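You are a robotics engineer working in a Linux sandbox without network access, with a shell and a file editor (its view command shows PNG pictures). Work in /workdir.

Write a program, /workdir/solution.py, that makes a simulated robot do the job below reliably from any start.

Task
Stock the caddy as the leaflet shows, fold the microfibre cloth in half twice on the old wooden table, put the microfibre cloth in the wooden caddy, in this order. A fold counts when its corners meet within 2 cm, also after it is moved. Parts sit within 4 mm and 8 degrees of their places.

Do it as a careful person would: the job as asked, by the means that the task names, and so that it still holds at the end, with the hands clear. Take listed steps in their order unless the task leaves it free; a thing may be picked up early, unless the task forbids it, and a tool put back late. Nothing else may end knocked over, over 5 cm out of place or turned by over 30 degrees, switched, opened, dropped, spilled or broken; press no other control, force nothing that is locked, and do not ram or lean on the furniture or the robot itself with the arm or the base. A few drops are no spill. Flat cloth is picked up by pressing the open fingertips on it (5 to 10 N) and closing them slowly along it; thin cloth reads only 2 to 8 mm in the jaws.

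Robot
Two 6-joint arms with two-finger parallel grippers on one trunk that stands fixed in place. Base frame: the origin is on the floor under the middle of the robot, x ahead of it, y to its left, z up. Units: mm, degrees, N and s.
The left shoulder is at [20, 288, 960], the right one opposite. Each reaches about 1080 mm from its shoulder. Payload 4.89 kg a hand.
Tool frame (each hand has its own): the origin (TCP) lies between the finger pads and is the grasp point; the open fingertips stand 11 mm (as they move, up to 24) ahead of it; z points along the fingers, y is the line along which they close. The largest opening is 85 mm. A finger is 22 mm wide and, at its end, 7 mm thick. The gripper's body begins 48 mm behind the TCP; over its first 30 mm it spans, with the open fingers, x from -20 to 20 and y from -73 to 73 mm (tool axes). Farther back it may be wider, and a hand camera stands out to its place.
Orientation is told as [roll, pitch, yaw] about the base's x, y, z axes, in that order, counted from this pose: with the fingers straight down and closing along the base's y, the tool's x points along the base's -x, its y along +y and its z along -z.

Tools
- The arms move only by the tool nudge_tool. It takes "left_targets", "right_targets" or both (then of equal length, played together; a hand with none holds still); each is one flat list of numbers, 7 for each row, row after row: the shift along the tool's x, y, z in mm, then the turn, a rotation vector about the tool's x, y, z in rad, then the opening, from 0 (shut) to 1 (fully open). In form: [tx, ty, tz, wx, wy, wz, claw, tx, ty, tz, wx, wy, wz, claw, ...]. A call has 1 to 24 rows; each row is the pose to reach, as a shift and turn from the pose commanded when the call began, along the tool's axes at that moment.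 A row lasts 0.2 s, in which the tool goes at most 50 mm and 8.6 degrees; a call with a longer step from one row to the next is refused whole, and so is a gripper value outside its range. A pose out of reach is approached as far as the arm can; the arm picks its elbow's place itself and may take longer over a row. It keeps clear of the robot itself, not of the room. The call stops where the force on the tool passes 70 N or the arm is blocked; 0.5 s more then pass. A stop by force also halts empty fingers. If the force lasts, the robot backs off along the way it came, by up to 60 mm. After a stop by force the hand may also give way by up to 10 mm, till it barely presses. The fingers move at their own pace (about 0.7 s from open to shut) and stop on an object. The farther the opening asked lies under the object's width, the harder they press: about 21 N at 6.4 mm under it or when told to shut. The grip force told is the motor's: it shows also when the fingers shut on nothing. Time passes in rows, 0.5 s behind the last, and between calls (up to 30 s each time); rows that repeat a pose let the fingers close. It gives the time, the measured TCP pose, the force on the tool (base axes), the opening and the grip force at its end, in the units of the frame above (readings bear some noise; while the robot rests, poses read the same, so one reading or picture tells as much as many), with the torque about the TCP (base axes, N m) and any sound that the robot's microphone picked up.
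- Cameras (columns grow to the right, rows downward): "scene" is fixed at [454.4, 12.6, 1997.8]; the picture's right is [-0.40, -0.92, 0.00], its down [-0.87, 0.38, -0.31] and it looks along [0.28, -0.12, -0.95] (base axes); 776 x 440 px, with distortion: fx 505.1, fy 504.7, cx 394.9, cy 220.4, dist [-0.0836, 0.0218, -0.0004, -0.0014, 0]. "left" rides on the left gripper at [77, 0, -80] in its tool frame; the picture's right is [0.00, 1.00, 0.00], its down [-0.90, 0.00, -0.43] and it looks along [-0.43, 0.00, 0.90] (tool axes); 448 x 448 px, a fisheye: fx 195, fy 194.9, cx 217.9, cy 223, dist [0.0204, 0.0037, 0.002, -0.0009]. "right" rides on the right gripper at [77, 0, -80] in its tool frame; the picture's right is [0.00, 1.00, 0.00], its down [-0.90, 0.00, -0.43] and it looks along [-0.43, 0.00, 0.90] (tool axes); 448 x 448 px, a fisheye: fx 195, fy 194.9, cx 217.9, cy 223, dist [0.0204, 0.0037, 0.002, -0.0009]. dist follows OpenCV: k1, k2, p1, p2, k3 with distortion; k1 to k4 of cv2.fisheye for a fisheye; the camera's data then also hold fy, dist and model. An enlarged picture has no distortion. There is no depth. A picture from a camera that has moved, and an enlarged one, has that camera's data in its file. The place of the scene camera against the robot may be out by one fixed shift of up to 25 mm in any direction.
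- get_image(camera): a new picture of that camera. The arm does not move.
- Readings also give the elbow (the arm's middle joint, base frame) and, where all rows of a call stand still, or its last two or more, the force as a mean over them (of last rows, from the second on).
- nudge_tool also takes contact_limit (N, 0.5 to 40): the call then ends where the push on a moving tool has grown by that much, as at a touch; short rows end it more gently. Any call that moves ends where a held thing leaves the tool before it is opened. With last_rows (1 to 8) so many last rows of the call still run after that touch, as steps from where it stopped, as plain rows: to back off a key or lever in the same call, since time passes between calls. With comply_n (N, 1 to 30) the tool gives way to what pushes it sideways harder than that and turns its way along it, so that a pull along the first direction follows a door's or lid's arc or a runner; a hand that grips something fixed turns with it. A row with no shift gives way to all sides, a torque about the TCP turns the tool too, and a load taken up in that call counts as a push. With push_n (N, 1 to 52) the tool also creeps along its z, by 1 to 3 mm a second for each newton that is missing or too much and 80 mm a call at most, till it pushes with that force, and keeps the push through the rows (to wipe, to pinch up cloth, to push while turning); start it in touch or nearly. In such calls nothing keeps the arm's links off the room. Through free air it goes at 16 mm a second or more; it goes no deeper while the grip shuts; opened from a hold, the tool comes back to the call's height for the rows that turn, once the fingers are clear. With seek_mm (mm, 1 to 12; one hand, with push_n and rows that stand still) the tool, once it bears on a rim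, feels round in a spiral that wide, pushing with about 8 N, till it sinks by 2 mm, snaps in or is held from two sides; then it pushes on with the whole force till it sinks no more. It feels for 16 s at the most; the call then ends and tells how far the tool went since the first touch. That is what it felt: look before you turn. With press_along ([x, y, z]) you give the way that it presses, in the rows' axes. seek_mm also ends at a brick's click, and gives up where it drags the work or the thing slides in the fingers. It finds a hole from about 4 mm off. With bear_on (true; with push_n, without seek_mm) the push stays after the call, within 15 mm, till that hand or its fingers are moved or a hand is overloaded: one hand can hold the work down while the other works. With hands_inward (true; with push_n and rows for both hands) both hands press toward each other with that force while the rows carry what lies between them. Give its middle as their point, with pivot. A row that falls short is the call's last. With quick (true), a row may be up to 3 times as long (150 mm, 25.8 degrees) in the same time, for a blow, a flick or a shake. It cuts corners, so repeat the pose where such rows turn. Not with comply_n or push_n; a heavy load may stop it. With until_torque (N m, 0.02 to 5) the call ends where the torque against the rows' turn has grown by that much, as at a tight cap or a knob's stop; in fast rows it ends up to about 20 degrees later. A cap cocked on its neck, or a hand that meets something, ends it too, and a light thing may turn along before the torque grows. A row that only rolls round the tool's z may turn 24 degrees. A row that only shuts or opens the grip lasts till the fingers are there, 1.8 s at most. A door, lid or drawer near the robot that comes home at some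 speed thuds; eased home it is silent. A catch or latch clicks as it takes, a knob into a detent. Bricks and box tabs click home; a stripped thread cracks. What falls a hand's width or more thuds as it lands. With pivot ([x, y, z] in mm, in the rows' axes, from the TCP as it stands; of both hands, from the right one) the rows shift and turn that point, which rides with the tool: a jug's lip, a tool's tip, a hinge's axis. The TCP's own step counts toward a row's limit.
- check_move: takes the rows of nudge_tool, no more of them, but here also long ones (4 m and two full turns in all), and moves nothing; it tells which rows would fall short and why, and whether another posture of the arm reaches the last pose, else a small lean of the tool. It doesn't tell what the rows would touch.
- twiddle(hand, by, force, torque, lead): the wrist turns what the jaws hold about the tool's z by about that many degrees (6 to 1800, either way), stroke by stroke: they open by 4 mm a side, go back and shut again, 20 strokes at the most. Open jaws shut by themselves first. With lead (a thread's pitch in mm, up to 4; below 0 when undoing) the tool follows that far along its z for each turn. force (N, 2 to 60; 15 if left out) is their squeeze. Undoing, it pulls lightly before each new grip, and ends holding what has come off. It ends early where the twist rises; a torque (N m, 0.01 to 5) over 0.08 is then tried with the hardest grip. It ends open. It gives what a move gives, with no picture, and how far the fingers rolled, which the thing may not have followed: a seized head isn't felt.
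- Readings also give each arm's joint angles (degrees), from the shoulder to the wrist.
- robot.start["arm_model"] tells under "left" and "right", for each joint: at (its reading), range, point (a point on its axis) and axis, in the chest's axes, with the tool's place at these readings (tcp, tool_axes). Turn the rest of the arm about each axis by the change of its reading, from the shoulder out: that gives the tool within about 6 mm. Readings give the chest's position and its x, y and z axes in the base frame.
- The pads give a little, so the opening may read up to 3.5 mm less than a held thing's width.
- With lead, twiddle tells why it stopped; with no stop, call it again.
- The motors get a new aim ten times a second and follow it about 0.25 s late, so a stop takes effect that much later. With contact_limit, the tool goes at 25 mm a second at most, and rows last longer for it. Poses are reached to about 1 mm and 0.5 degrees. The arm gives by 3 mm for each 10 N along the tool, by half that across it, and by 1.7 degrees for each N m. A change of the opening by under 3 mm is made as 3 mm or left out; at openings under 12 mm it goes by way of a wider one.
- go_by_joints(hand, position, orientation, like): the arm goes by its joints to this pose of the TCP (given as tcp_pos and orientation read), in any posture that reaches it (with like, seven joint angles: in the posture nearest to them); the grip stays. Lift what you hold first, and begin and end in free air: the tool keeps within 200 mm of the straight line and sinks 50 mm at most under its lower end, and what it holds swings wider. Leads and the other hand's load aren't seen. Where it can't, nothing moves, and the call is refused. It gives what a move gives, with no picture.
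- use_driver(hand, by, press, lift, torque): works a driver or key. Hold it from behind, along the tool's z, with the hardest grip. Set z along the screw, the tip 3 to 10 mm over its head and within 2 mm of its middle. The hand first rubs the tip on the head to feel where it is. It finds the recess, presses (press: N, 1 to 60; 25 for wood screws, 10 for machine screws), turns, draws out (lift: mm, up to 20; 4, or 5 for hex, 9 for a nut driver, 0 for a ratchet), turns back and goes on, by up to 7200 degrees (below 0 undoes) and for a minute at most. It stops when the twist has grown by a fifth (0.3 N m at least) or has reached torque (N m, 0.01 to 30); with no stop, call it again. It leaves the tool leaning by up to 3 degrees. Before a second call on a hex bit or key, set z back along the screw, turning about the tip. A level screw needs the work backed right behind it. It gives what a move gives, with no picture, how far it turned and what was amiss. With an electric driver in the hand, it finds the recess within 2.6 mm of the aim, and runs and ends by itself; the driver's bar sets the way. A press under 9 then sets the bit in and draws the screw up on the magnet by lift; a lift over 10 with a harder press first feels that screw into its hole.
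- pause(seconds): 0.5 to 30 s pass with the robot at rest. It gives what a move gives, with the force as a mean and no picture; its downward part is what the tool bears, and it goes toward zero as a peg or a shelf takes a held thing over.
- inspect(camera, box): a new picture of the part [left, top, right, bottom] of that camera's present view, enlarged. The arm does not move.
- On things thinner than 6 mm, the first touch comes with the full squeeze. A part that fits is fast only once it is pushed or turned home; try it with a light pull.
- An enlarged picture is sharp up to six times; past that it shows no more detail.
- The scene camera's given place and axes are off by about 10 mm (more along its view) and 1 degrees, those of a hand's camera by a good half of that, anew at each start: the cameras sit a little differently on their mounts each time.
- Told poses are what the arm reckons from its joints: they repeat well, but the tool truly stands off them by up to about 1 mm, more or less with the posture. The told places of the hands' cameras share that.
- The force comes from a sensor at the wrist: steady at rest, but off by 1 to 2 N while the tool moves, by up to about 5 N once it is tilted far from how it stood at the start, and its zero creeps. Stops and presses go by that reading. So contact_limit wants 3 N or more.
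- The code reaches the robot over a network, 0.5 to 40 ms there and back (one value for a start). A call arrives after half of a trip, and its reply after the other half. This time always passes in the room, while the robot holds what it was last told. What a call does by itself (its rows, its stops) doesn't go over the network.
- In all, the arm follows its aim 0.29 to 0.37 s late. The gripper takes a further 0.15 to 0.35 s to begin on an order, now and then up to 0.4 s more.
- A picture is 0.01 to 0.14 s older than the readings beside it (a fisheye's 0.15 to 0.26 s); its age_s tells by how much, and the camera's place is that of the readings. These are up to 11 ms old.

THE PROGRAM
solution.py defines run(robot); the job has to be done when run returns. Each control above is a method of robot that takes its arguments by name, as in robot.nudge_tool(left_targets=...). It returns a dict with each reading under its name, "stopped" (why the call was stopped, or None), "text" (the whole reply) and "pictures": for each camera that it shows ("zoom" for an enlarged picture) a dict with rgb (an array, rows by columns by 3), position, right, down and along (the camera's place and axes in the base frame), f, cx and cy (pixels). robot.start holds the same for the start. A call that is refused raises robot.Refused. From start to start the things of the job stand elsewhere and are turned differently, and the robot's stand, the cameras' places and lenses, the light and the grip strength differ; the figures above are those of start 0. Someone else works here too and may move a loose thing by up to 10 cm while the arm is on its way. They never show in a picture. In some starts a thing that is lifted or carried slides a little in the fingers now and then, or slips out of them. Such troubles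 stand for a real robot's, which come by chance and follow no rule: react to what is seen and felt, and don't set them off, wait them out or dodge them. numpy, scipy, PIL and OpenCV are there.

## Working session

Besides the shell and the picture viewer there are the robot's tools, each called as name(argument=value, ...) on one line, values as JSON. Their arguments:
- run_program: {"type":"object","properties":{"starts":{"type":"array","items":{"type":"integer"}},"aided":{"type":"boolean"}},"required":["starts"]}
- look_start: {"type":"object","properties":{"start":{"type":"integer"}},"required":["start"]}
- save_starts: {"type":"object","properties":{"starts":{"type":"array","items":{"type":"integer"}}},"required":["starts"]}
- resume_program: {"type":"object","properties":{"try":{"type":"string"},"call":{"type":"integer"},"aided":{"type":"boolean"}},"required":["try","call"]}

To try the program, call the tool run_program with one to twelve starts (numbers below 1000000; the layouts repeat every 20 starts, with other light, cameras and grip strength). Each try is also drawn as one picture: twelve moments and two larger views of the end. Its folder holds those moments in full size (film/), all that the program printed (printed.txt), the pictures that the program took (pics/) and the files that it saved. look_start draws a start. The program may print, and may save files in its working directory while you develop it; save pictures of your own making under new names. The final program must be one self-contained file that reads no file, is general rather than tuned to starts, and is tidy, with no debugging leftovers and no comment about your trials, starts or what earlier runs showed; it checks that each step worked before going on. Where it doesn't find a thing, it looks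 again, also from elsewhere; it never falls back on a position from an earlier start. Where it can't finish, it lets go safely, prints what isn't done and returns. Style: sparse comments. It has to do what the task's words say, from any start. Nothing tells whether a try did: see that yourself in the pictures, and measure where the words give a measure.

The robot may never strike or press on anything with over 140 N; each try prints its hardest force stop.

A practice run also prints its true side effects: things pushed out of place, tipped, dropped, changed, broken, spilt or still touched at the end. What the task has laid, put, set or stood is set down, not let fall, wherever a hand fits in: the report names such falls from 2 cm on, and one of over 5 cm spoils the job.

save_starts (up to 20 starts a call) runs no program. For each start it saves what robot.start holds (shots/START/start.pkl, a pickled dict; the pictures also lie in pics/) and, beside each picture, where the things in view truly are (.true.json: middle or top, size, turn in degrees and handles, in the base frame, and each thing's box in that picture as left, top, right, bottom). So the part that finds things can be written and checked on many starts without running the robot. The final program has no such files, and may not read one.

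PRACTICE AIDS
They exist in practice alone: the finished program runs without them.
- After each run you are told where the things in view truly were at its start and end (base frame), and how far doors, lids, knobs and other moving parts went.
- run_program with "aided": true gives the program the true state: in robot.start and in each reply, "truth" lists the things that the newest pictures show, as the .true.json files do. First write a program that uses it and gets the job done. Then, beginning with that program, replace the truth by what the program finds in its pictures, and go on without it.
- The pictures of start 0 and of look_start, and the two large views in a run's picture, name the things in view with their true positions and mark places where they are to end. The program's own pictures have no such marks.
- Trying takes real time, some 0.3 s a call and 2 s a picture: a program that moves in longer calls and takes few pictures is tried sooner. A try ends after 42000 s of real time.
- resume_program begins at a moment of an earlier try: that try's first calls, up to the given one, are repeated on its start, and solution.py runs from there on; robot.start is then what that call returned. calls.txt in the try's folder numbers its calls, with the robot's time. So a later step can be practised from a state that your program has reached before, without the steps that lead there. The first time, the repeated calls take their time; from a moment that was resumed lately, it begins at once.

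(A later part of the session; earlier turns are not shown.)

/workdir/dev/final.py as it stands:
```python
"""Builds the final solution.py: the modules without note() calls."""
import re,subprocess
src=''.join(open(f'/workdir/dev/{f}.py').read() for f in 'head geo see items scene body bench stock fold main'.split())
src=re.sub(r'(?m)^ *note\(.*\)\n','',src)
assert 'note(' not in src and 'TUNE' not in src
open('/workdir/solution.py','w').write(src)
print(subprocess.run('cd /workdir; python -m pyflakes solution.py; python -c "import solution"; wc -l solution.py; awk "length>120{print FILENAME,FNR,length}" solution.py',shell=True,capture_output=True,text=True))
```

```bash
cd /workdir && python dev/final.py && python dev/lint.py; cmp solution.py bak/solution_026.py && echo same; wc -l solution.py; cat dev/fold.py
```

```text
CompletedProcess(args='cd /workdir; python -m pyflakes solution.py; python -c "import solution"; wc -l solution.py; awk "length>120{print FILENAME,FNR,length}" solution.py', returncode=0, stdout='1536 solution.py\n', stderr='
python3.13: No module named pyflakes\n')
unused def run
same
1536 solution.py


# Where each hand pinches, from the middle of the ridge that the two raise, and its turn.
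IN_LINE = {'left': ([125, 0, 0], 0), 'right': ([-125, 0, 0], 0)}
ABREAST = {'left': ([0, 60, 0], -90), 'right': ([0, -60, 0], 90)}
# The cloth as it lies flat, folded once and folded twice, and how it is pinched then.
Stage = namedtuple('Stage', 'size thickness grips opening tilt')
OPEN = Stage((318, 318), 6, IN_LINE, 0.5, 0)
STRIP = Stage((322, 158), 12, ABREAST, 0.6, 0)
PACK = Stage((162, 162), 19, ABREAST, 0.6, 12)
STAGES = OPEN, STRIP, PACK


def hand_poses(grips, p, yaw, tilt=0):
    S = turn(yaw) @ turn(tilt, [0, 1, 0])
    return {h: (p + S @ offset, S @ tool(twist)) for h, (offset, twist) in grips.items()}


def ridge(cloth, stage):
    """The middle and the turn of the line to pinch. The offsets allow for the layers' sliding as they are laid.
    The twice folded cloth is taken round its spine, with the far fingers lower so that they catch the bottom layer."""
    near_left, _, far_right, far_left = cloth.corners
    if stage is OPEN:
        p, yaw = cloth.middle + cloth.frame @ [0, -4.5, 0], cloth.yaw + 0.5
    elif stage is STRIP:
        yaw = heading(far_left - near_left) + 0.3
        p = cloth.middle + turn(yaw) @ [-10, -3, 0]
    else:
        yaw = heading(far_left - far_right) - 90
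        p = (far_left + far_right) / 2 + turn(yaw) @ [-22, 0, 0]
    back = turn(yaw) @ turn(stage.tilt, [0, 1, 0]) @ UP
    return at(p, TABLE + stage.thickness + 1) + tips(85 * stage.opening) * back, yaw


class Folder:
    """Folds the cloth and lays it in the caddy, with both hands. Lifted by a line across it, the cloth hangs
    in two halves, which stay together as it is drawn down to one side."""

    def __init__(self, bench):
        self.bench, self.body = bench, bench.body
        self.near = self.grips = self.seen = None

    def wall(self):
        """How far the caddy reaches to the left."""
        return self.bench.caddy.cloud()[:, 1].max()

    def find(self):
        """The cloth as it lies, seen whole from above, and its stage."""
        bench, body = self.bench, self.body
        if self.near is None:
            self.near = bench.caddy.top + [0, 300, 0]
        for dx, dy, yaw in ((0, 0, 0), (0, 0, 0), (0, 0, 30), (0, 150, 0), (60, -200, -30), (-60, -400, 0), (0, 0, 0)):
            target, R = at(self.near, TABLE) + [dx, dy, 0], tool(yaw)
            body.go({'right': (*leaned('right', target + 415 * UP - R @ body.lens['position'], R, target), 1)}, hold=2)
            view = body.look()
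            bench.follow_caddy(view)
            outline, plain = find_cloth(view, target, bench.things())
            if outline is not None:
                cloth = Patch(outline)
                note('cloth', plain, cloth.middle, cloth.yaw, cloth.sides, cloth.area / cloth.size.prod(), cloth=cloth)
                self.near = cloth.middle
                if plain > 0.97 and apart(cloth.middle, target) < 60:
                    stage = min(STAGES, key=lambda s: np.abs(cloth.size - s.size).max())
                    if np.abs(cloth.size - stage.size).max() > 30 or cloth.area < 0.85 * cloth.size.prod():
                        raise Failed('the cloth does not lie as it should')
                    return cloth, stage
        raise Failed('the cloth is nowhere to be seen whole')

    def in_place(self, cloth, stage):
        """Tells whether a new picture shows the cloth's outline where it was."""
        view, things = self.body.look(), [self.body.left_hand(), self.bench.caddy, *self.bench.things()]
        rim = cloth.outline[::6] * [1, 1, 0]
        out = unit(rim - at(cloth.middle, 0))
        levels = TABLE, TABLE + stage.thickness + 6
        inner, outer = (np.array([rim + d * out + z * UP for z in levels]) for d in (-5, 7))
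        seen = (view.sees(inner, things) & view.sees(outer, things)).all(0)
        agrees = (view.shows('blue', inner).max(0) > 0.5) & (view.shows('blue', outer).min(0) < 0.5)
        note('in place', seen.sum(), agrees[seen].mean())
        return agrees[seen].sum() >= 0.7 * seen.sum()

    def drag(self, cloth, stage, shift):
        """Slides the cloth by the fingertips of one hand, set near its leading edge."""
        body, rim = self.body, cloth.outline - cloth.middle
        p = at(cloth.middle + 0.7 * rim[(unit(rim) @ unit(shift)).argmax()], TABLE + stage.thickness + tips(60) + 1)
        hand = max(HANDS, key=lambda h: posture(h, p, tool())[0])
        R = tool((heading(shift) + 90) % 180 - 90)
        note('drag', hand, p, shift)
        if hand == 'left':
            body.go({'right': (body.pos('right') - [0, 300, 0],)})
        body.go({hand: (*leaned(hand, at(p, 950), R), 0.7)}, {hand: (p + 30 * UP, R)})
        body.go({hand: (p,)}, contact_limit=8)
        body.still({hand: [0.7] * 3}, push_n=5)
        body.go({hand: (body.pos(hand) + shift,)}, step=8, push_n=5)
        body.go({hand: leaned(hand, at(body.pos(hand), 950), R)})
        body.go({'left': PARK})
        self.near = cloth.middle + shift

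    def take(self, cloth, stage):
        """Pinches the cloth with both hands; returns the middle and the turn of the ridge."""
        body, (p, yaw) = self.body, ridge(cloth, stage)
        poses = hand_poses(stage.grips, p, yaw, stage.tilt)
        inward = at([self.bench.edge + 165, max(160, self.wall() + stage.size[1] / 2 + 65)] - p[:2], 0)
        for share in np.linspace(0, 1, 11):
            if all(reachable(h, q + share * inward + 40 * UP, R, 20 if share else 5) for h, (q, R) in poses.items()):
                break
        if share:
            self.drag(cloth, stage, share * inward)
            raise Retry('the cloth lay out of reach')
        for h in ('right', 'left'):
            q, R = poses[h]
            body.go({h: (*leaned(h, at(q, 980) + OUTWARD[h], R), stage.opening)})
        self.grips = stage.grips
        body.go({h: leaned(h, at(q, 900), R) for h, (q, R) in poses.items()},
                {h: (q + 30 * UP, R) for h, (q, R) in poses.items()})
        body.go(poses, hold=1, contact_limit=15)
        if not self.in_place(cloth, stage):
            raise Retry('the cloth was moved')
        self.pinch(stage.opening)
        return p, yaw

    def pinch(self, opening):
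        """Presses the fingertips on the cloth and closes them slowly along it."""
        body, rows = self.body, [opening] * 3 + list(np.linspace(opening, 0, 12))
        for _ in range(4):
            if not body.still({h: rows + [0] * 5 for h in HANDS}, push_n=7):
                break
            rows = list(np.arange(min(map(body.width, HANDS)) / 85, 0, -opening / 11))
        note('pinch', *[(body.width(h), body.read[h + '_finger_force'], body.pos(h)[2].item()) for h in HANDS])
        self.check_hold()

    def check_hold(self):
        if not all(2 < self.body.width(h) < 26 for h in HANDS):
            raise Retry('the fingers do not hold the cloth')

    def carry(self, path, step):
        """Takes the ridge through places (x, y, z, turn)."""
        for *p, yaw in path:
            stop = {h: leaned(h, *pose) for h, pose in hand_poses(self.grips, np.array(p), yaw).items()}
            for _ in range(3):
                stopped = self.body.go(stop, step=step)
                self.check_hold()
                if not stopped:
                    break
            self.near = np.array(p)

    def let_go(self):
        body, self.grips = self.body, None
        body.still({h: [max(claw, body.claw[h]) for claw in (0.1, 0.2, 0.3, 0.4, 0.4, 0.4)] for h in HANDS})
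        body.go({h: leaned(h, at(body.pos(h), 920), body.rot(h)) for h in HANDS}, step=25)
        body.go({h: leaned(h, at(body.pos(h), 980) + OUTWARD[h], body.rot(h)) for h in HANDS})
        body.go({'left': PARK})

    def set_down(self):
        """Lays what still hangs from the hands on the table, and lets go."""
        body = self.body
        if self.grips:
            p = (body.pos('left') + body.pos('right')) / 2
            if p[2] > 810:
                x, y = self.bench.edge + 200, self.wall() + 190
                body.go(*({h: leaned(h, *pose) for h, pose in hand_poses(self.grips, q, 0).items()}
                          for q in (at(p, 975), np.array([x - 150, y, 975]), np.array([x, y, 810]))), step=20)
                self.near = np.array([x - 80, y, TABLE])
            self.let_go()

    def fold_once(self, p, yaw):
        x = self.bench.edge + 211
        y = max(self.wall() + 70, min(100, p[1] + 10))
        self.carry([((p[0] + x) / 2, (p[1] + y) / 2, 930, yaw / 2), (x, y - 35, 932, 0)], 15)
        self.carry([(x, y + 10, 915, 0), (x, y + 150, 782, 0), (x, y + 160, 782, 0)], 18)
        self.near -= [0, 70, 0]

    def fold_again(self, p, yaw):
        """The hanging halves are drawn over the table's edge, which keeps them taut."""
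        x, y = self.bench.edge, p[1]
        self.carry([(p[0] - 20, y, 940, yaw), (x - 24, y, 945, 0)], 20)
        self.carry([(x - 24, y, 850, 0), (x + 31, y, 805, 0), (x + 71, y, 797, 0), (x + 178, y, 792, 0)], 16)
        self.near -= [60, 0, 0]

    def caddy_stays(self, caddy):
        hanging = Boxes(self.near, caddy.frame, [[[-120, -90, -190], [25, 90, 0]]])
        self.bench.follow_caddy(self.body.look(), [self.body.left_hand(), hanging])
        return np.linalg.norm((self.bench.caddy.pose - caddy.pose) * [1, 1, 2, 0]) < 10

    def stow(self, p, yaw):
        """The folded cloth hangs by its spine and is drawn over the caddy's near wall."""
        self.carry([(p[0] - 60, p[1], 945, yaw), (p[0] - 110, p[1] - 20, 975, yaw)], 20)
        for _ in range(4):
            caddy = self.bench.caddy
            x = min((self.bench.edge - 24 - caddy.top[0]) / caddy.frame[0, 0], -205)
            for leg, step in (([(x, 975)], 25), ([(x, 870), (x + 50, 830)], 18), ([(-114, 822)], 18),
                              ([(-54, 802), (-12, 798)], 12)):
                self.carry([(*caddy.point(s, 0, z), caddy.pose[2] + 1.5) for s, z in leg], step)
                if not self.caddy_stays(caddy):
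                    self.carry([(*at(self.near, 975), caddy.pose[2])], 20)
                    break
            else:
                self.near = caddy.point(-55, 0, FLOOR)
                return
        raise Failed('the caddy does not keep still')

    def bring_to(self, folds):
        """Works on the cloth till a picture shows that many folds; one more stands for its lying in the caddy."""
        trouble = 'the cloth did not stay as it was laid'
        for _ in range(7):
            if self.seen is None:
                self.seen = self.find()
            cloth, stage = self.seen
            inside = (self.bench.caddy.ground(0.85 * cloth.corners + 0.15 * cloth.middle) == FLOOR).all()
            if STAGES.index(stage) + (stage is PACK and inside) >= folds:
                return
            self.seen = None
            try:
                (self.fold_once, self.fold_again, self.stow)[STAGES.index(stage)](*self.take(cloth, stage))
                self.let_go()
            except Retry as error:
                note('RETRY', error)
                trouble = error
                self.set_down()
        raise Failed(trouble)
```

```bash
cd /workdir; cat dev/judge.py; cat dev/t_stage.py; ls
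```

```text
"""Corner distances from pasted end corners."""
import numpy as np
def show(s,c):
    c=np.array(c,float); D=c[:,None]-c[None]; H=np.linalg.norm(D[...,:2],axis=2); S=np.linalg.norm(D,axis=2)
    print(s,'plan max %.1f'%H.max(),' 3D max %.1f'%S.max(),' L1-L4',(c[2]-c[1]).astype(int),' L2-L3',(c[3]-c[0]).astype(int))
R={300:[[587,-248,768],[596,-252,777],[598,-252,759],[594,-244,764]],
301:[[557,-121,769],[564,-122,776],[568,-132,759],[564,-121,764]],
302:[[491,-315,768],[501,-316,777],[505,-327,759],[498,-318,764]],
303:[[529,-255,768],[537,-257,776],[525,-243,759],[537,-249,764]],
304:[[553,-211,769],[562,-211,777],[560,-218,759],[558,-214,765]],
305:[[539,-217,769],[549,-217,777],[549,-226,759],[546,-221,764]],
306:[[587,-267,766],[595,-268,776],[605,-270,759],[594,-259,763]],
307:[[613,-212,767],[625,-211,777],[616,-203,759],[626,-210,764]],
308:[[549,-115,768],[559,-119,776],[559,-117,759],[553,-107,764]],
309:[[489,-232,769],[499,-232,777],[496,-236,759],[494,-232,764]],
314:[[594,-267,768],[606,-266,777],[604,-265,759],[600,-263,764]],
319:[[618,-170,766],[627,-168,776],[632,-170,759],[628,-167,764]]}
if __name__=='__main__':
    for s,c in R.items(): show(s,c)
"""True corners at each stage (fold 1, fold 2), with the pinch offsets; regression."""
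import os,glob; os.environ['PARTS']='head geo see items scene'
exec(open('/workdir/dev/lib.py').read())
def cl(e):
    t=[t for t in e['truth'] or [] if 'cloth' in t['name']]
    return np.array(t[0]['own_corners']) if t else None
f=lambda v:'%3d,%3d'%tuple(v[:2])
X=[]
for r in sys.argv[1:]:
  for d in sorted(glob.glob(f'/workdir/runs/{r}_start*')):
    try: L,T=load(d.split('/')[-1])
    except Exception: continue
    I=[i for i,e in enumerate(L) if e['tag'].startswith('in place') and cl(e) is not None]
    if len(I)<2: continue
    out=[d.split('/')[-1].replace('_start','/')]
    e=L[I[0]]; c=cl(e); nl,nr,fr,fl=c; u=unit(at(fr+fl-nr-nl,0)); v=np.cross(UP,u); M=c.mean(0)
    a,b=(e['left'][0]-M)@v,(e['p']-M)@v; d1,r1=-(a+b)/2,np.degrees((a-b)/250)
    out+=['d %.1f r %4.1f'%(d1,r1)]
    e=L[I[1]]; c=cl(e); out+=['-> far',f(c[2]-c[3]),'near',f(c[1]-c[0])]; far,near=c[2]-c[3],c[1]-c[0]
    M=(c[1]+c[2])/2; u=unit(at(c[2]-c[1],0)); v=np.cross(UP,u)
    a,b=(e['left'][0]-M)@u,(e['p']-M)@u; d2,r2=-(a+b)/2,np.degrees((b-a)/120); lat=(e['p']-M)@v
    out+=['| top: d %4.1f r %4.1f lat %.0f'%(d2,r2,lat)]
    e=next(e for e in L[I[1]+1:] if e['p'][2]>950); c=cl(e); out+=['|| 14',f(c[2]-c[1]),'24',f(c[3]-c[1]),'34',f(c[0]-c[1])]
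    print(*out); X.append([d1,r1,d2,r2,lat,*far[:2],*near[:2],*(c[2]-c[1])[:2],*(c[3]-c[1])[:2],*(c[0]-c[1])[:2]])
X=np.array(X); print(len(X),'mean',X.mean(0)); print('std',X.std(0))
for name,k,cols in (('farx',5,[0,1]),('fary',6,[0,1]),('nearx',7,[0,1]),('neary',8,[0,1]),('14x',9,[2,3]),('14y',10,[2,3]),('14x',9,[0,1,2,3,4]),('14y',10,[0,1,2,3,4]),('24x',11,[0,1,2,3]),('24y',12,[0,1,2,3]),('34x',13,[0,1,2,3]),('34y',14,[0,1,2,3])):
    A=np.c_[np.ones(len(X)),X[:,cols]]; w=np.linalg.lstsq(A,X[:,k],rcond=None)[0]; print(name,w,'res %.1f'%(X[:,k]-A@w).std())
bak
dev
pics
runs
shots
solution.py
start0
```

```bash
cd /workdir && cat dev/e15.py; ls runs | grep -E '^02[3-7]' | tr '\n' ' '; ls runs/026_start303; tail -45 runs/026_start303/calls.txt | cut -c1-220
```

```text
LAY=[(730,-178),(698,-45),(631,-246),(668,-184),(690,-135),(678,-143),(722,-184),(748,-131),(687,-43),(632,-157),(647,-142),(634,-137),(648,-145),(654,-130),(731,-183),(641,-94),(661,-150),(696,-102),(766,-142),(762,-96)]
# opening, gap, tilt, anchor
VAR=dict(A=(.6,3,12,0),B=(.6,3,12,-1),C=(.6,3,22,0),D=(.6,3,22,-1),E=(.5,3,30,-.5),F=(.75,3,14,0))
def own(body):
    for cam in ('right','left','scene'):
        t=[t for t in body.robot.r.get_image(camera=cam)['truth'] if 'cloth' in t['name']]
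        if t: return np.array(t[0]['own_corners'])[[2,3,0,1]]
def rel(c): return ' '.join('%d,%d'%tuple(q[:2]) for q in (c-c[3])[:3])
def side(body,tag,box=(150,175,300,325)):
    TAG[0]=tag; body.robot.inspect(camera='right',box=[float(v) for v in box]); TAG[0]=''
_find=Folder.find
def find(s):
    cloth,stage=_find(s); i=STAGES.index(stage)
    TAG[0]=f'whole{i}'; s.body.look(cloth.outline)
    if not getattr(s,'quiet',0):
        for k,c in enumerate(cloth.corners): TAG[0]=f'corner{i}{k}'; s.body.look(c[None])
    TAG[0]=''
    return cloth,stage
Folder.find=find
_pinch=Folder.pinch
def pinch(s,opening):
    side(s.body,'before'); _pinch(s,opening); side(s.body,'after')
Folder.pinch=pinch
def poses_of(cloth,v):
    op,gap,tilt,anchor=v; w=85*op
    _,nr,fr,fl=cloth.corners; yaw=heading(fl-fr)-90
    S=turn(yaw)@turn(tilt,[0,1,0]); d=S[:,0]
    far=at((fl+fr)/2+turn(yaw)@[gap,0,0],max(TABLE+8,TABLE+25-w*np.sin(np.radians(tilt))))
    p=far-d*w/2+tips(w)*S[:,2]
    return p,yaw,d,{h:(p+S@o,S@tool(t)) for h,(o,t) in ABREAST.items()}
def spine(f,cloth,v,name):
    body=f.body; op,gap,tilt,anchor=v; w=85*op
    p,yaw,d,poses=poses_of(cloth,v)
    for h in ('right','left'):
        q,R=poses[h]; body.go({h:(*leaned(h,at(q,960)+OUTWARD[h],R),op)})
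    body.go({h:leaned(h,at(q,880),R) for h,(q,R) in poses.items()},{h:(q+30*UP,R) for h,(q,R) in poses.items()})
    body.go(poses,hold=1,contact_limit=15); f.grips=ABREAST
    side(body,'pre '+name)
    claws=[op]*3+list(np.linspace(op,0,12))+[0]*5
    st=body.play({h:[(body.pos(h)-anchor*d*(w-max(85*c,13))/2,body.rot(h),c) for c in claws] for h in HANDS},push_n=7)
    for _ in range(3):
        if st: st=body.still({h:list(np.arange(min(map(body.width,HANDS))/85,0,-op/11))+[0]*5 for h in HANDS},push_n=7)
    side(body,'post '+name)
    return p,yaw
def run(robot):
    robot=Spy(robot); bench=Bench(Body(robot)); body=bench.body
    try:
        bench.survey(); f=Folder(bench); f.bring_to(2); f.quiet=1
        k=int(np.argmin([apart(l,bench.caddy.top) for l in LAY]))
        cloth=f.seen[0]; c0=own(body); order='BCDEF'; i=k
        for j in range(5):
            name='A'
            for _ in range(5*(j>0)):
                i+=1+k%4; name=order[i%5]
                if all(reachable(h,q+40*UP,R,5) for h,(q,R) in poses_of(cloth,VAR[name])[3].items()): break
                name='A'
            p,yaw=spine(f,cloth,VAR[name],name); w=[round(body.width(h)) for h in HANDS]; z=[round(body.pos(h)[2]) for h in HANDS]; c1=own(body)
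            x,y=bench.edge,p[1]
            f.carry([(p[0]-60,y,945,yaw),(x-24,y,945,0)],20); c2=own(body); side(body,'hang '+name)
            f.carry([(x-24,y,850,0),(x+31,y,805,0),(x+71,y,797,0),(x+178,y,792,0)],16); f.near-=[60,0,0]
            f.let_go(); cloth,_=f.find(); c3=own(body)
            say('TRIAL',name,j,k,w,z,'drawn',(c1-c0)[:,0].astype(int),'hang',(c2[3,2]-c2[:3,2]).astype(int),'|',rel(c0),'>',rel(c3),'D',(c3-c3[3]-c0+c0[3])[0,:2].astype(int)); c0=c3
    except Exception: say(traceback.format_exc()); print(traceback.format_exc()[-200:])
    dump(fix=body.fix,pose=bench.caddy.pose)
023_start201 023_start204 023_start206 023_start207 023_start208 023_start209 023_start210 023_start211 023_start213 023_start214 023_start216 023_start219 024_start220 024_start221 024_start222 024_start223 024_start224 024_start225 024_start226 024_start227 024_start228 024_start229 024_start230 024_start231 025_start240 025_start243 025_start244 025_start245 025_start247 025_start248 025_start250 025_start255 026_start300 026_start301 026_start302 026_start303 026_start304 026_start305 026_start306 026_start307 026_start308 026_start309 026_start314 026_start319 027_start300 027_start301 027_start302 027_start303 027_start304 027_start305 027_start306 027_start307 027_start308 027_start309 027_start310 027_start311 calls.txt
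film
film.png
pics
printed.txt
solution.py
148 333.1 s nudge_tool
149 335.2 s nudge_tool
150 335.2 s get_image
151 339.3 s nudge_tool
152 342.5 s nudge_tool
153 344.6 s nudge_tool
154 346.7 s nudge_tool
155 346.8 s get_image
156 352.3 s nudge_tool
157 354.8 s nudge_tool
158 357.9 s nudge_tool
159 359.8 s nudge_tool
160 361.5 s nudge_tool
161 363.2 s nudge_tool
162 365.3 s nudge_tool
163 368.6 s nudge_tool
164 370.5 s nudge_tool
165 372.0 s nudge_tool
166 375.1 s nudge_tool
167 378.5 s nudge_tool
168 378.5 s get_image
169 382.8 s nudge_tool
170 386.1 s nudge_tool
171 388.0 s nudge_tool
172 390.1 s nudge_tool
173 390.1 s get_image
174 397.0 s nudge_tool
175 399.5 s nudge_tool
176 401.0 s nudge_tool
177 404.7 s nudge_tool
178 404.7 s get_image
179 406.6 s nudge_tool
180 408.1 s nudge_tool
181 408.1 s get_image
182 410.9 s nudge_tool
183 410.9 s get_image
184 412.8 s nudge_tool
185 414.3 s nudge_tool
186 414.3 s get_image
187 416.8 s nudge_tool
188 418.5 s nudge_tool
189 420.0 s nudge_tool
190 423.4 s nudge_tool
191 426.9 s nudge_tool
192 426.9 s get_image
```

```bash
cd /workdir && ls dev; cat dev/body.py; cat dev/lib.py; cat dev/spy.py
```

```text
base.py
bench.py
body.py
cam.py
cl.py
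dbg.py
e1.py
e10.py
e11.py
e12.py
e13.py
e14.py
e15.py
e2.py
e3.py
e4.py
e5.py
e6.py
e7.py
e8.py
e9.py
ed.py
final.py
fix.pkl
fold.py
geo.py
grid.py
head.py
items.py
judge.py
lib.py
lint.py
logm.py
main.py
mk.sh
mont.py
opt.py
poses.pkl
poses2.pkl
rep.py
scene.py
see.py
spy.py
stock.py
strips.pkl
t_fold.py
t_fold2.py
t_held.py
t_held2.py
t_leaf.py
t_lie.py
t_lie2.py
t_pack.py
t_plan.py
t_plan2.py
t_pose.py
t_pose2.py
t_pose3.py
t_see.py
t_stage.py
t_strip.py


PARK = (420, 520, 1080), tool(), 1


class Body:
    """The two arms and the right hand's camera."""

    def __init__(self, robot):
        self.robot = robot
        self.read = dict(robot.start)
        self.claw = {h: min(1.0, self.width(h) / 85) for h in HANDS}
        self.fix = np.zeros(6)
        pic, p, R = robot.start['pictures']['right'], self.pos('right'), self.rot('right')
        self.lens = dict(pic, **{k: R.T @ pic[k] for k in ('right', 'down', 'along')},
                         position=R.T @ (pic['position'] - p))

    def pos(self, h):
        return np.array(self.read[h + '_tcp_pos'], float)

    def rot(self, h):
        roll, pitch, yaw = self.read[h + '_orientation']
        return tool(yaw, pitch, roll)

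    def width(self, h):
        return self.read[h + '_gripper_width']

    def nudge(self, **args):
        """Returns why the call ended early, or None."""
        reply = self.robot.nudge_tool(**args)
        self.read.update(reply)
        return reply['stopped'] or next((key for key in reply if 'out of reach' in key), None)

    def play(self, paths, **options):
        """paths: for each hand a list of (position, rotation, opening)."""
        bases = {h: (self.pos(h), self.rot(h)) for h in paths}
        for i in range(0, len(next(iter(paths.values()))), 24):
            args = {}
            for h, path in paths.items():
                (p0, R0), rows = bases[h], path[i:i + 24]
                args[h + '_targets'] = [float(v) for p, R, claw in rows
                                        for v in (*(p - p0) @ R0, *rotvec(R0.T @ R), np.clip(claw, 0, 1))]
                bases[h], self.claw[h] = rows[-1][:2], rows[-1][2]
            stopped = self.nudge(**args, **options)
            if stopped:
                return stopped
        return None

    def go(self, *stops, step=42.0, hold=0, **options):
        """Each stop gives (position, rotation, opening) for the hands that move; what is None or left out stays."""
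        paths = {h: [(self.pos(h), self.rot(h), self.claw[h])] for h in stops[0]}
        for stop in stops:
            ways, count = {}, 1
            for h, path in paths.items():
                p, R, claw = (old if new is None else new for old, new in zip(path[-1], (*stop[h], None, None)))
                pose, length, angle = way(h, *path[-1][:2], p, R)
                ways[h] = pose, claw
                count = max(count, int(np.ceil(max(length / step, angle / 7.8))))
            for h, (pose, claw) in ways.items():
                paths[h] += [(*pose(t), claw) for t in np.arange(1, count + 1) / count]
        return self.play({h: path[1:] + path[-1:] * hold for h, path in paths.items()}, **options)

    def still(self, claws, **options):
        for h, rows in claws.items():
            self.claw[h] = rows[-1]
        return self.nudge(**{h + '_targets': [float(v) for claw in rows for v in (0, 0, 0, 0, 0, 0, claw)]
                             for h, rows in claws.items()}, **options)

    def view_from(self, p, R, width):
        """What the right hand's camera would cover with the hand at this pose."""
        pic = dict(self.lens, **{k: R @ self.lens[k] for k in ('right', 'down', 'along')},
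                   position=p + R @ self.lens['position'])
        return View(pic, self.fix, (p, R, width))

    def left_hand(self):
        return Boxes(self.pos('left'), self.rot('left'), hand_boxes(self.width('left')))

    def look(self, points=None):
        """A picture from the right hand, enlarged round the points where the lens allows."""
        hand = self.pos('right'), self.rot('right'), self.width('right')
        if points is not None:
            view = self.view_from(*hand)
            uv = view.project(points)
            middle, half = (uv.min(0) + uv.max(0)) / 2, max(np.ptp(uv, axis=0).max() / 2 + 8, 45)
            if half < 125 and np.linalg.norm(np.abs(middle - view.c) + half) < 215:
                box = [float(v) for v in (*(middle - half), *(middle + half))]
                return View(self.robot.inspect(camera='right', box=box)['pictures']['zoom'], self.fix, hand)
        return View(self.robot.get_image(camera='right')['pictures']['right'], self.fix, hand)

    def look_from(self, eye, R):
        p = np.array(eye, float) - R @ self.lens['position']
        while not reachable('right', p, R, 15) and p[0] > 450:
            p -= 15 * unit(at(p - BASES['right'], 0))
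        self.go({'right': (p, R, 1)}, hold=2)
        return self.look()
import sys,pickle,os,time
for f in os.environ.get('PARTS','head geo see').split():
    exec(open(f'/workdir/dev/{f}.py').read())
np.set_printoptions(precision=2, suppress=True, linewidth=200)
def load(r): return pickle.load(open(f'/workdir/runs/{r}/log.pkl','rb'))
def V(e,fix=np.zeros(6)): return View(e['pic'],fix,(e['p'],e['R'],e['w']))
def sheet(ims,cols,name='pics/m.png'):
    h=max(i.shape[0] for i in ims); w=max(i.shape[1] for i in ims)
    ims=[np.pad(i,((0,h-i.shape[0]),(0,w-i.shape[1]),(0,0))) for i in ims]
    while len(ims)%cols: ims.append(ims[0]*0)
    cv2.imwrite(name,np.vstack([np.hstack(ims[i:i+cols]) for i in range(0,len(ims),cols)])[...,::-1])
def dots(im,uv,col=(0,255,255),k=1):
    for u in uv*k+(k-1)/2:
        if 0<=u[0]<im.shape[1]-.5 and 0<=u[1]<im.shape[0]-.5: im[int(round(u[1])),int(round(u[0]))]=col
    return im
kind=lambda n:([k for k in KINDS if k.name.split()[-1] in n]+[None])[0]
def logs(): 
    F=pickle.load(open('/workdir/dev/fix.pkl','rb'))
    for s in range(4):
        L,T=load(f'014_start{s}'); yield s,[e for e in L if e['pic'].get('model')=='fisheye'],T,F[s]
    for s in (4,5,6,7,8,9,14,19):
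        L,T=load(f'016_start{s}'); yield s,L,T,T['fix']
def truths(T): return {kind(n).name:Thing(kind(n),at(t['centre'],t['foot_top_z'][0])) for k,t in T.items() if isinstance(k,tuple) for n in [k[0]] if kind(n) and 'oil can' not in n and 'green oil' not in n and t['size'][2]<125 and 'vice' not in n}

# ---- development only ----
import pickle, time, traceback
np.set_printoptions(precision=1, suppress=True, linewidth=200)
LOG=[]; TT={}; TAG=['']; OUT=[]; CLOCK=[0]; NCALL=[0]
def say(*a):
    OUT.append(f'{NCALL[0]:3d} {CLOCK[0]:5.0f} '+' '.join(f'{x:.2f}' if isinstance(x,(float,np.floating)) else str(x) for x in a))
def true_of(kind):
    return ([t for (n,top),t in TT.items() if not top and n.endswith(kind.name)]+[None])[0]
def corners():
    t=TT.get(('microfibre cloth',False))
    if not t: return ''
    c=np.array(t['own_corners']); c=c[np.argsort(c[:,2])]; D=np.linalg.norm((c[:,None]-c[None])[...,:2],axis=2)
    return ' '.join('%d,%d,%d'%tuple(q) for q in c)+' max%d'%D.max()
def note(*a,thing=None,caddy=None,cloth=None):
    a=list(a)
    if cloth is not None: a+=['\n        seen',' '.join('%d,%d'%tuple(q[:2].round()) for q in cloth.corners),'\n        true',corners()]
    if thing is not None:
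        t=true_of(thing.kind); a+=[thing.middle,'tilt',round(float(np.degrees(np.arccos(np.clip(thing.axis[2],-1,1)))),1)]
        if t: a+=['err',thing.middle-t['centre'],t['tilt']]
    if caddy is not None:
        t=TT.get(('wooden caddy',False)); a+=[caddy]
        if t: a+=['err',caddy[:3]-[*t['centre'][:2],t['yaw']+90]]
    if LOG: LOG[-1].setdefault('notes',[]).append(list(map(str,a[:3]))); LOG[-1]['tag']=LOG[-1]['tag'] or ' '.join(map(str,a[:2]))
    say(*a)
class Spy:
    def __init__(s, robot):
        s.r=robot; s.start=robot.start; s.Refused=robot.Refused; s.last=dict(robot.start); s.note(robot.start)
    def note(s, r):
        CLOCK[0]=r.get('clock',CLOCK[0])
        for t in r.get('truth') or []:
            k=t['name'],'top' in t; old=TT.get(k); TT[k]=t
            if old and 'cloth' not in t['name'] and 'centre' in t and old['centre'][2]<812 and t['centre'][2]<812 and np.linalg.norm(np.subtract(old['centre'],t['centre']))>4: say('   TRUTH moved',t['name'],old['centre'],t['centre'],t.get('tilt'))
        if 'clock' in r and 'right_tcp_pos' in r: s.last=r
        if r.get('stopped') and 'as much as was asked' not in r['stopped']: say('   STOP', r['stopped'][:110], r.get('right_tcp_pos'))
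        for k in r:
            if 'heard' in k or 'reach' in k: say('   ', k, r[k])
    def __getattr__(s, name):
        def call(**kw):
            r=getattr(s.r,name)(**kw); NCALL[0]+=1; s.note(r)
            if name in('get_image','inspect'):
                L=s.last; o=L['right_orientation']
                LOG.append(dict(tag=TAG[0],t=L['clock'],n=NCALL[0],pic=next(iter(r['pictures'].values())),p=np.array(L['right_tcp_pos']),R=tool(o[2],o[1],o[0]),w=L['right_gripper_width'],truth=r.get('truth'),left=(L['left_tcp_pos'],L['left_orientation'])))
            return r
        return call
def dump(**kw):
    TT.update(kw); pickle.dump((LOG,TT),open('log.pkl','wb')); open('notes.txt','w').write('\n'.join(OUT)+'\n')
```

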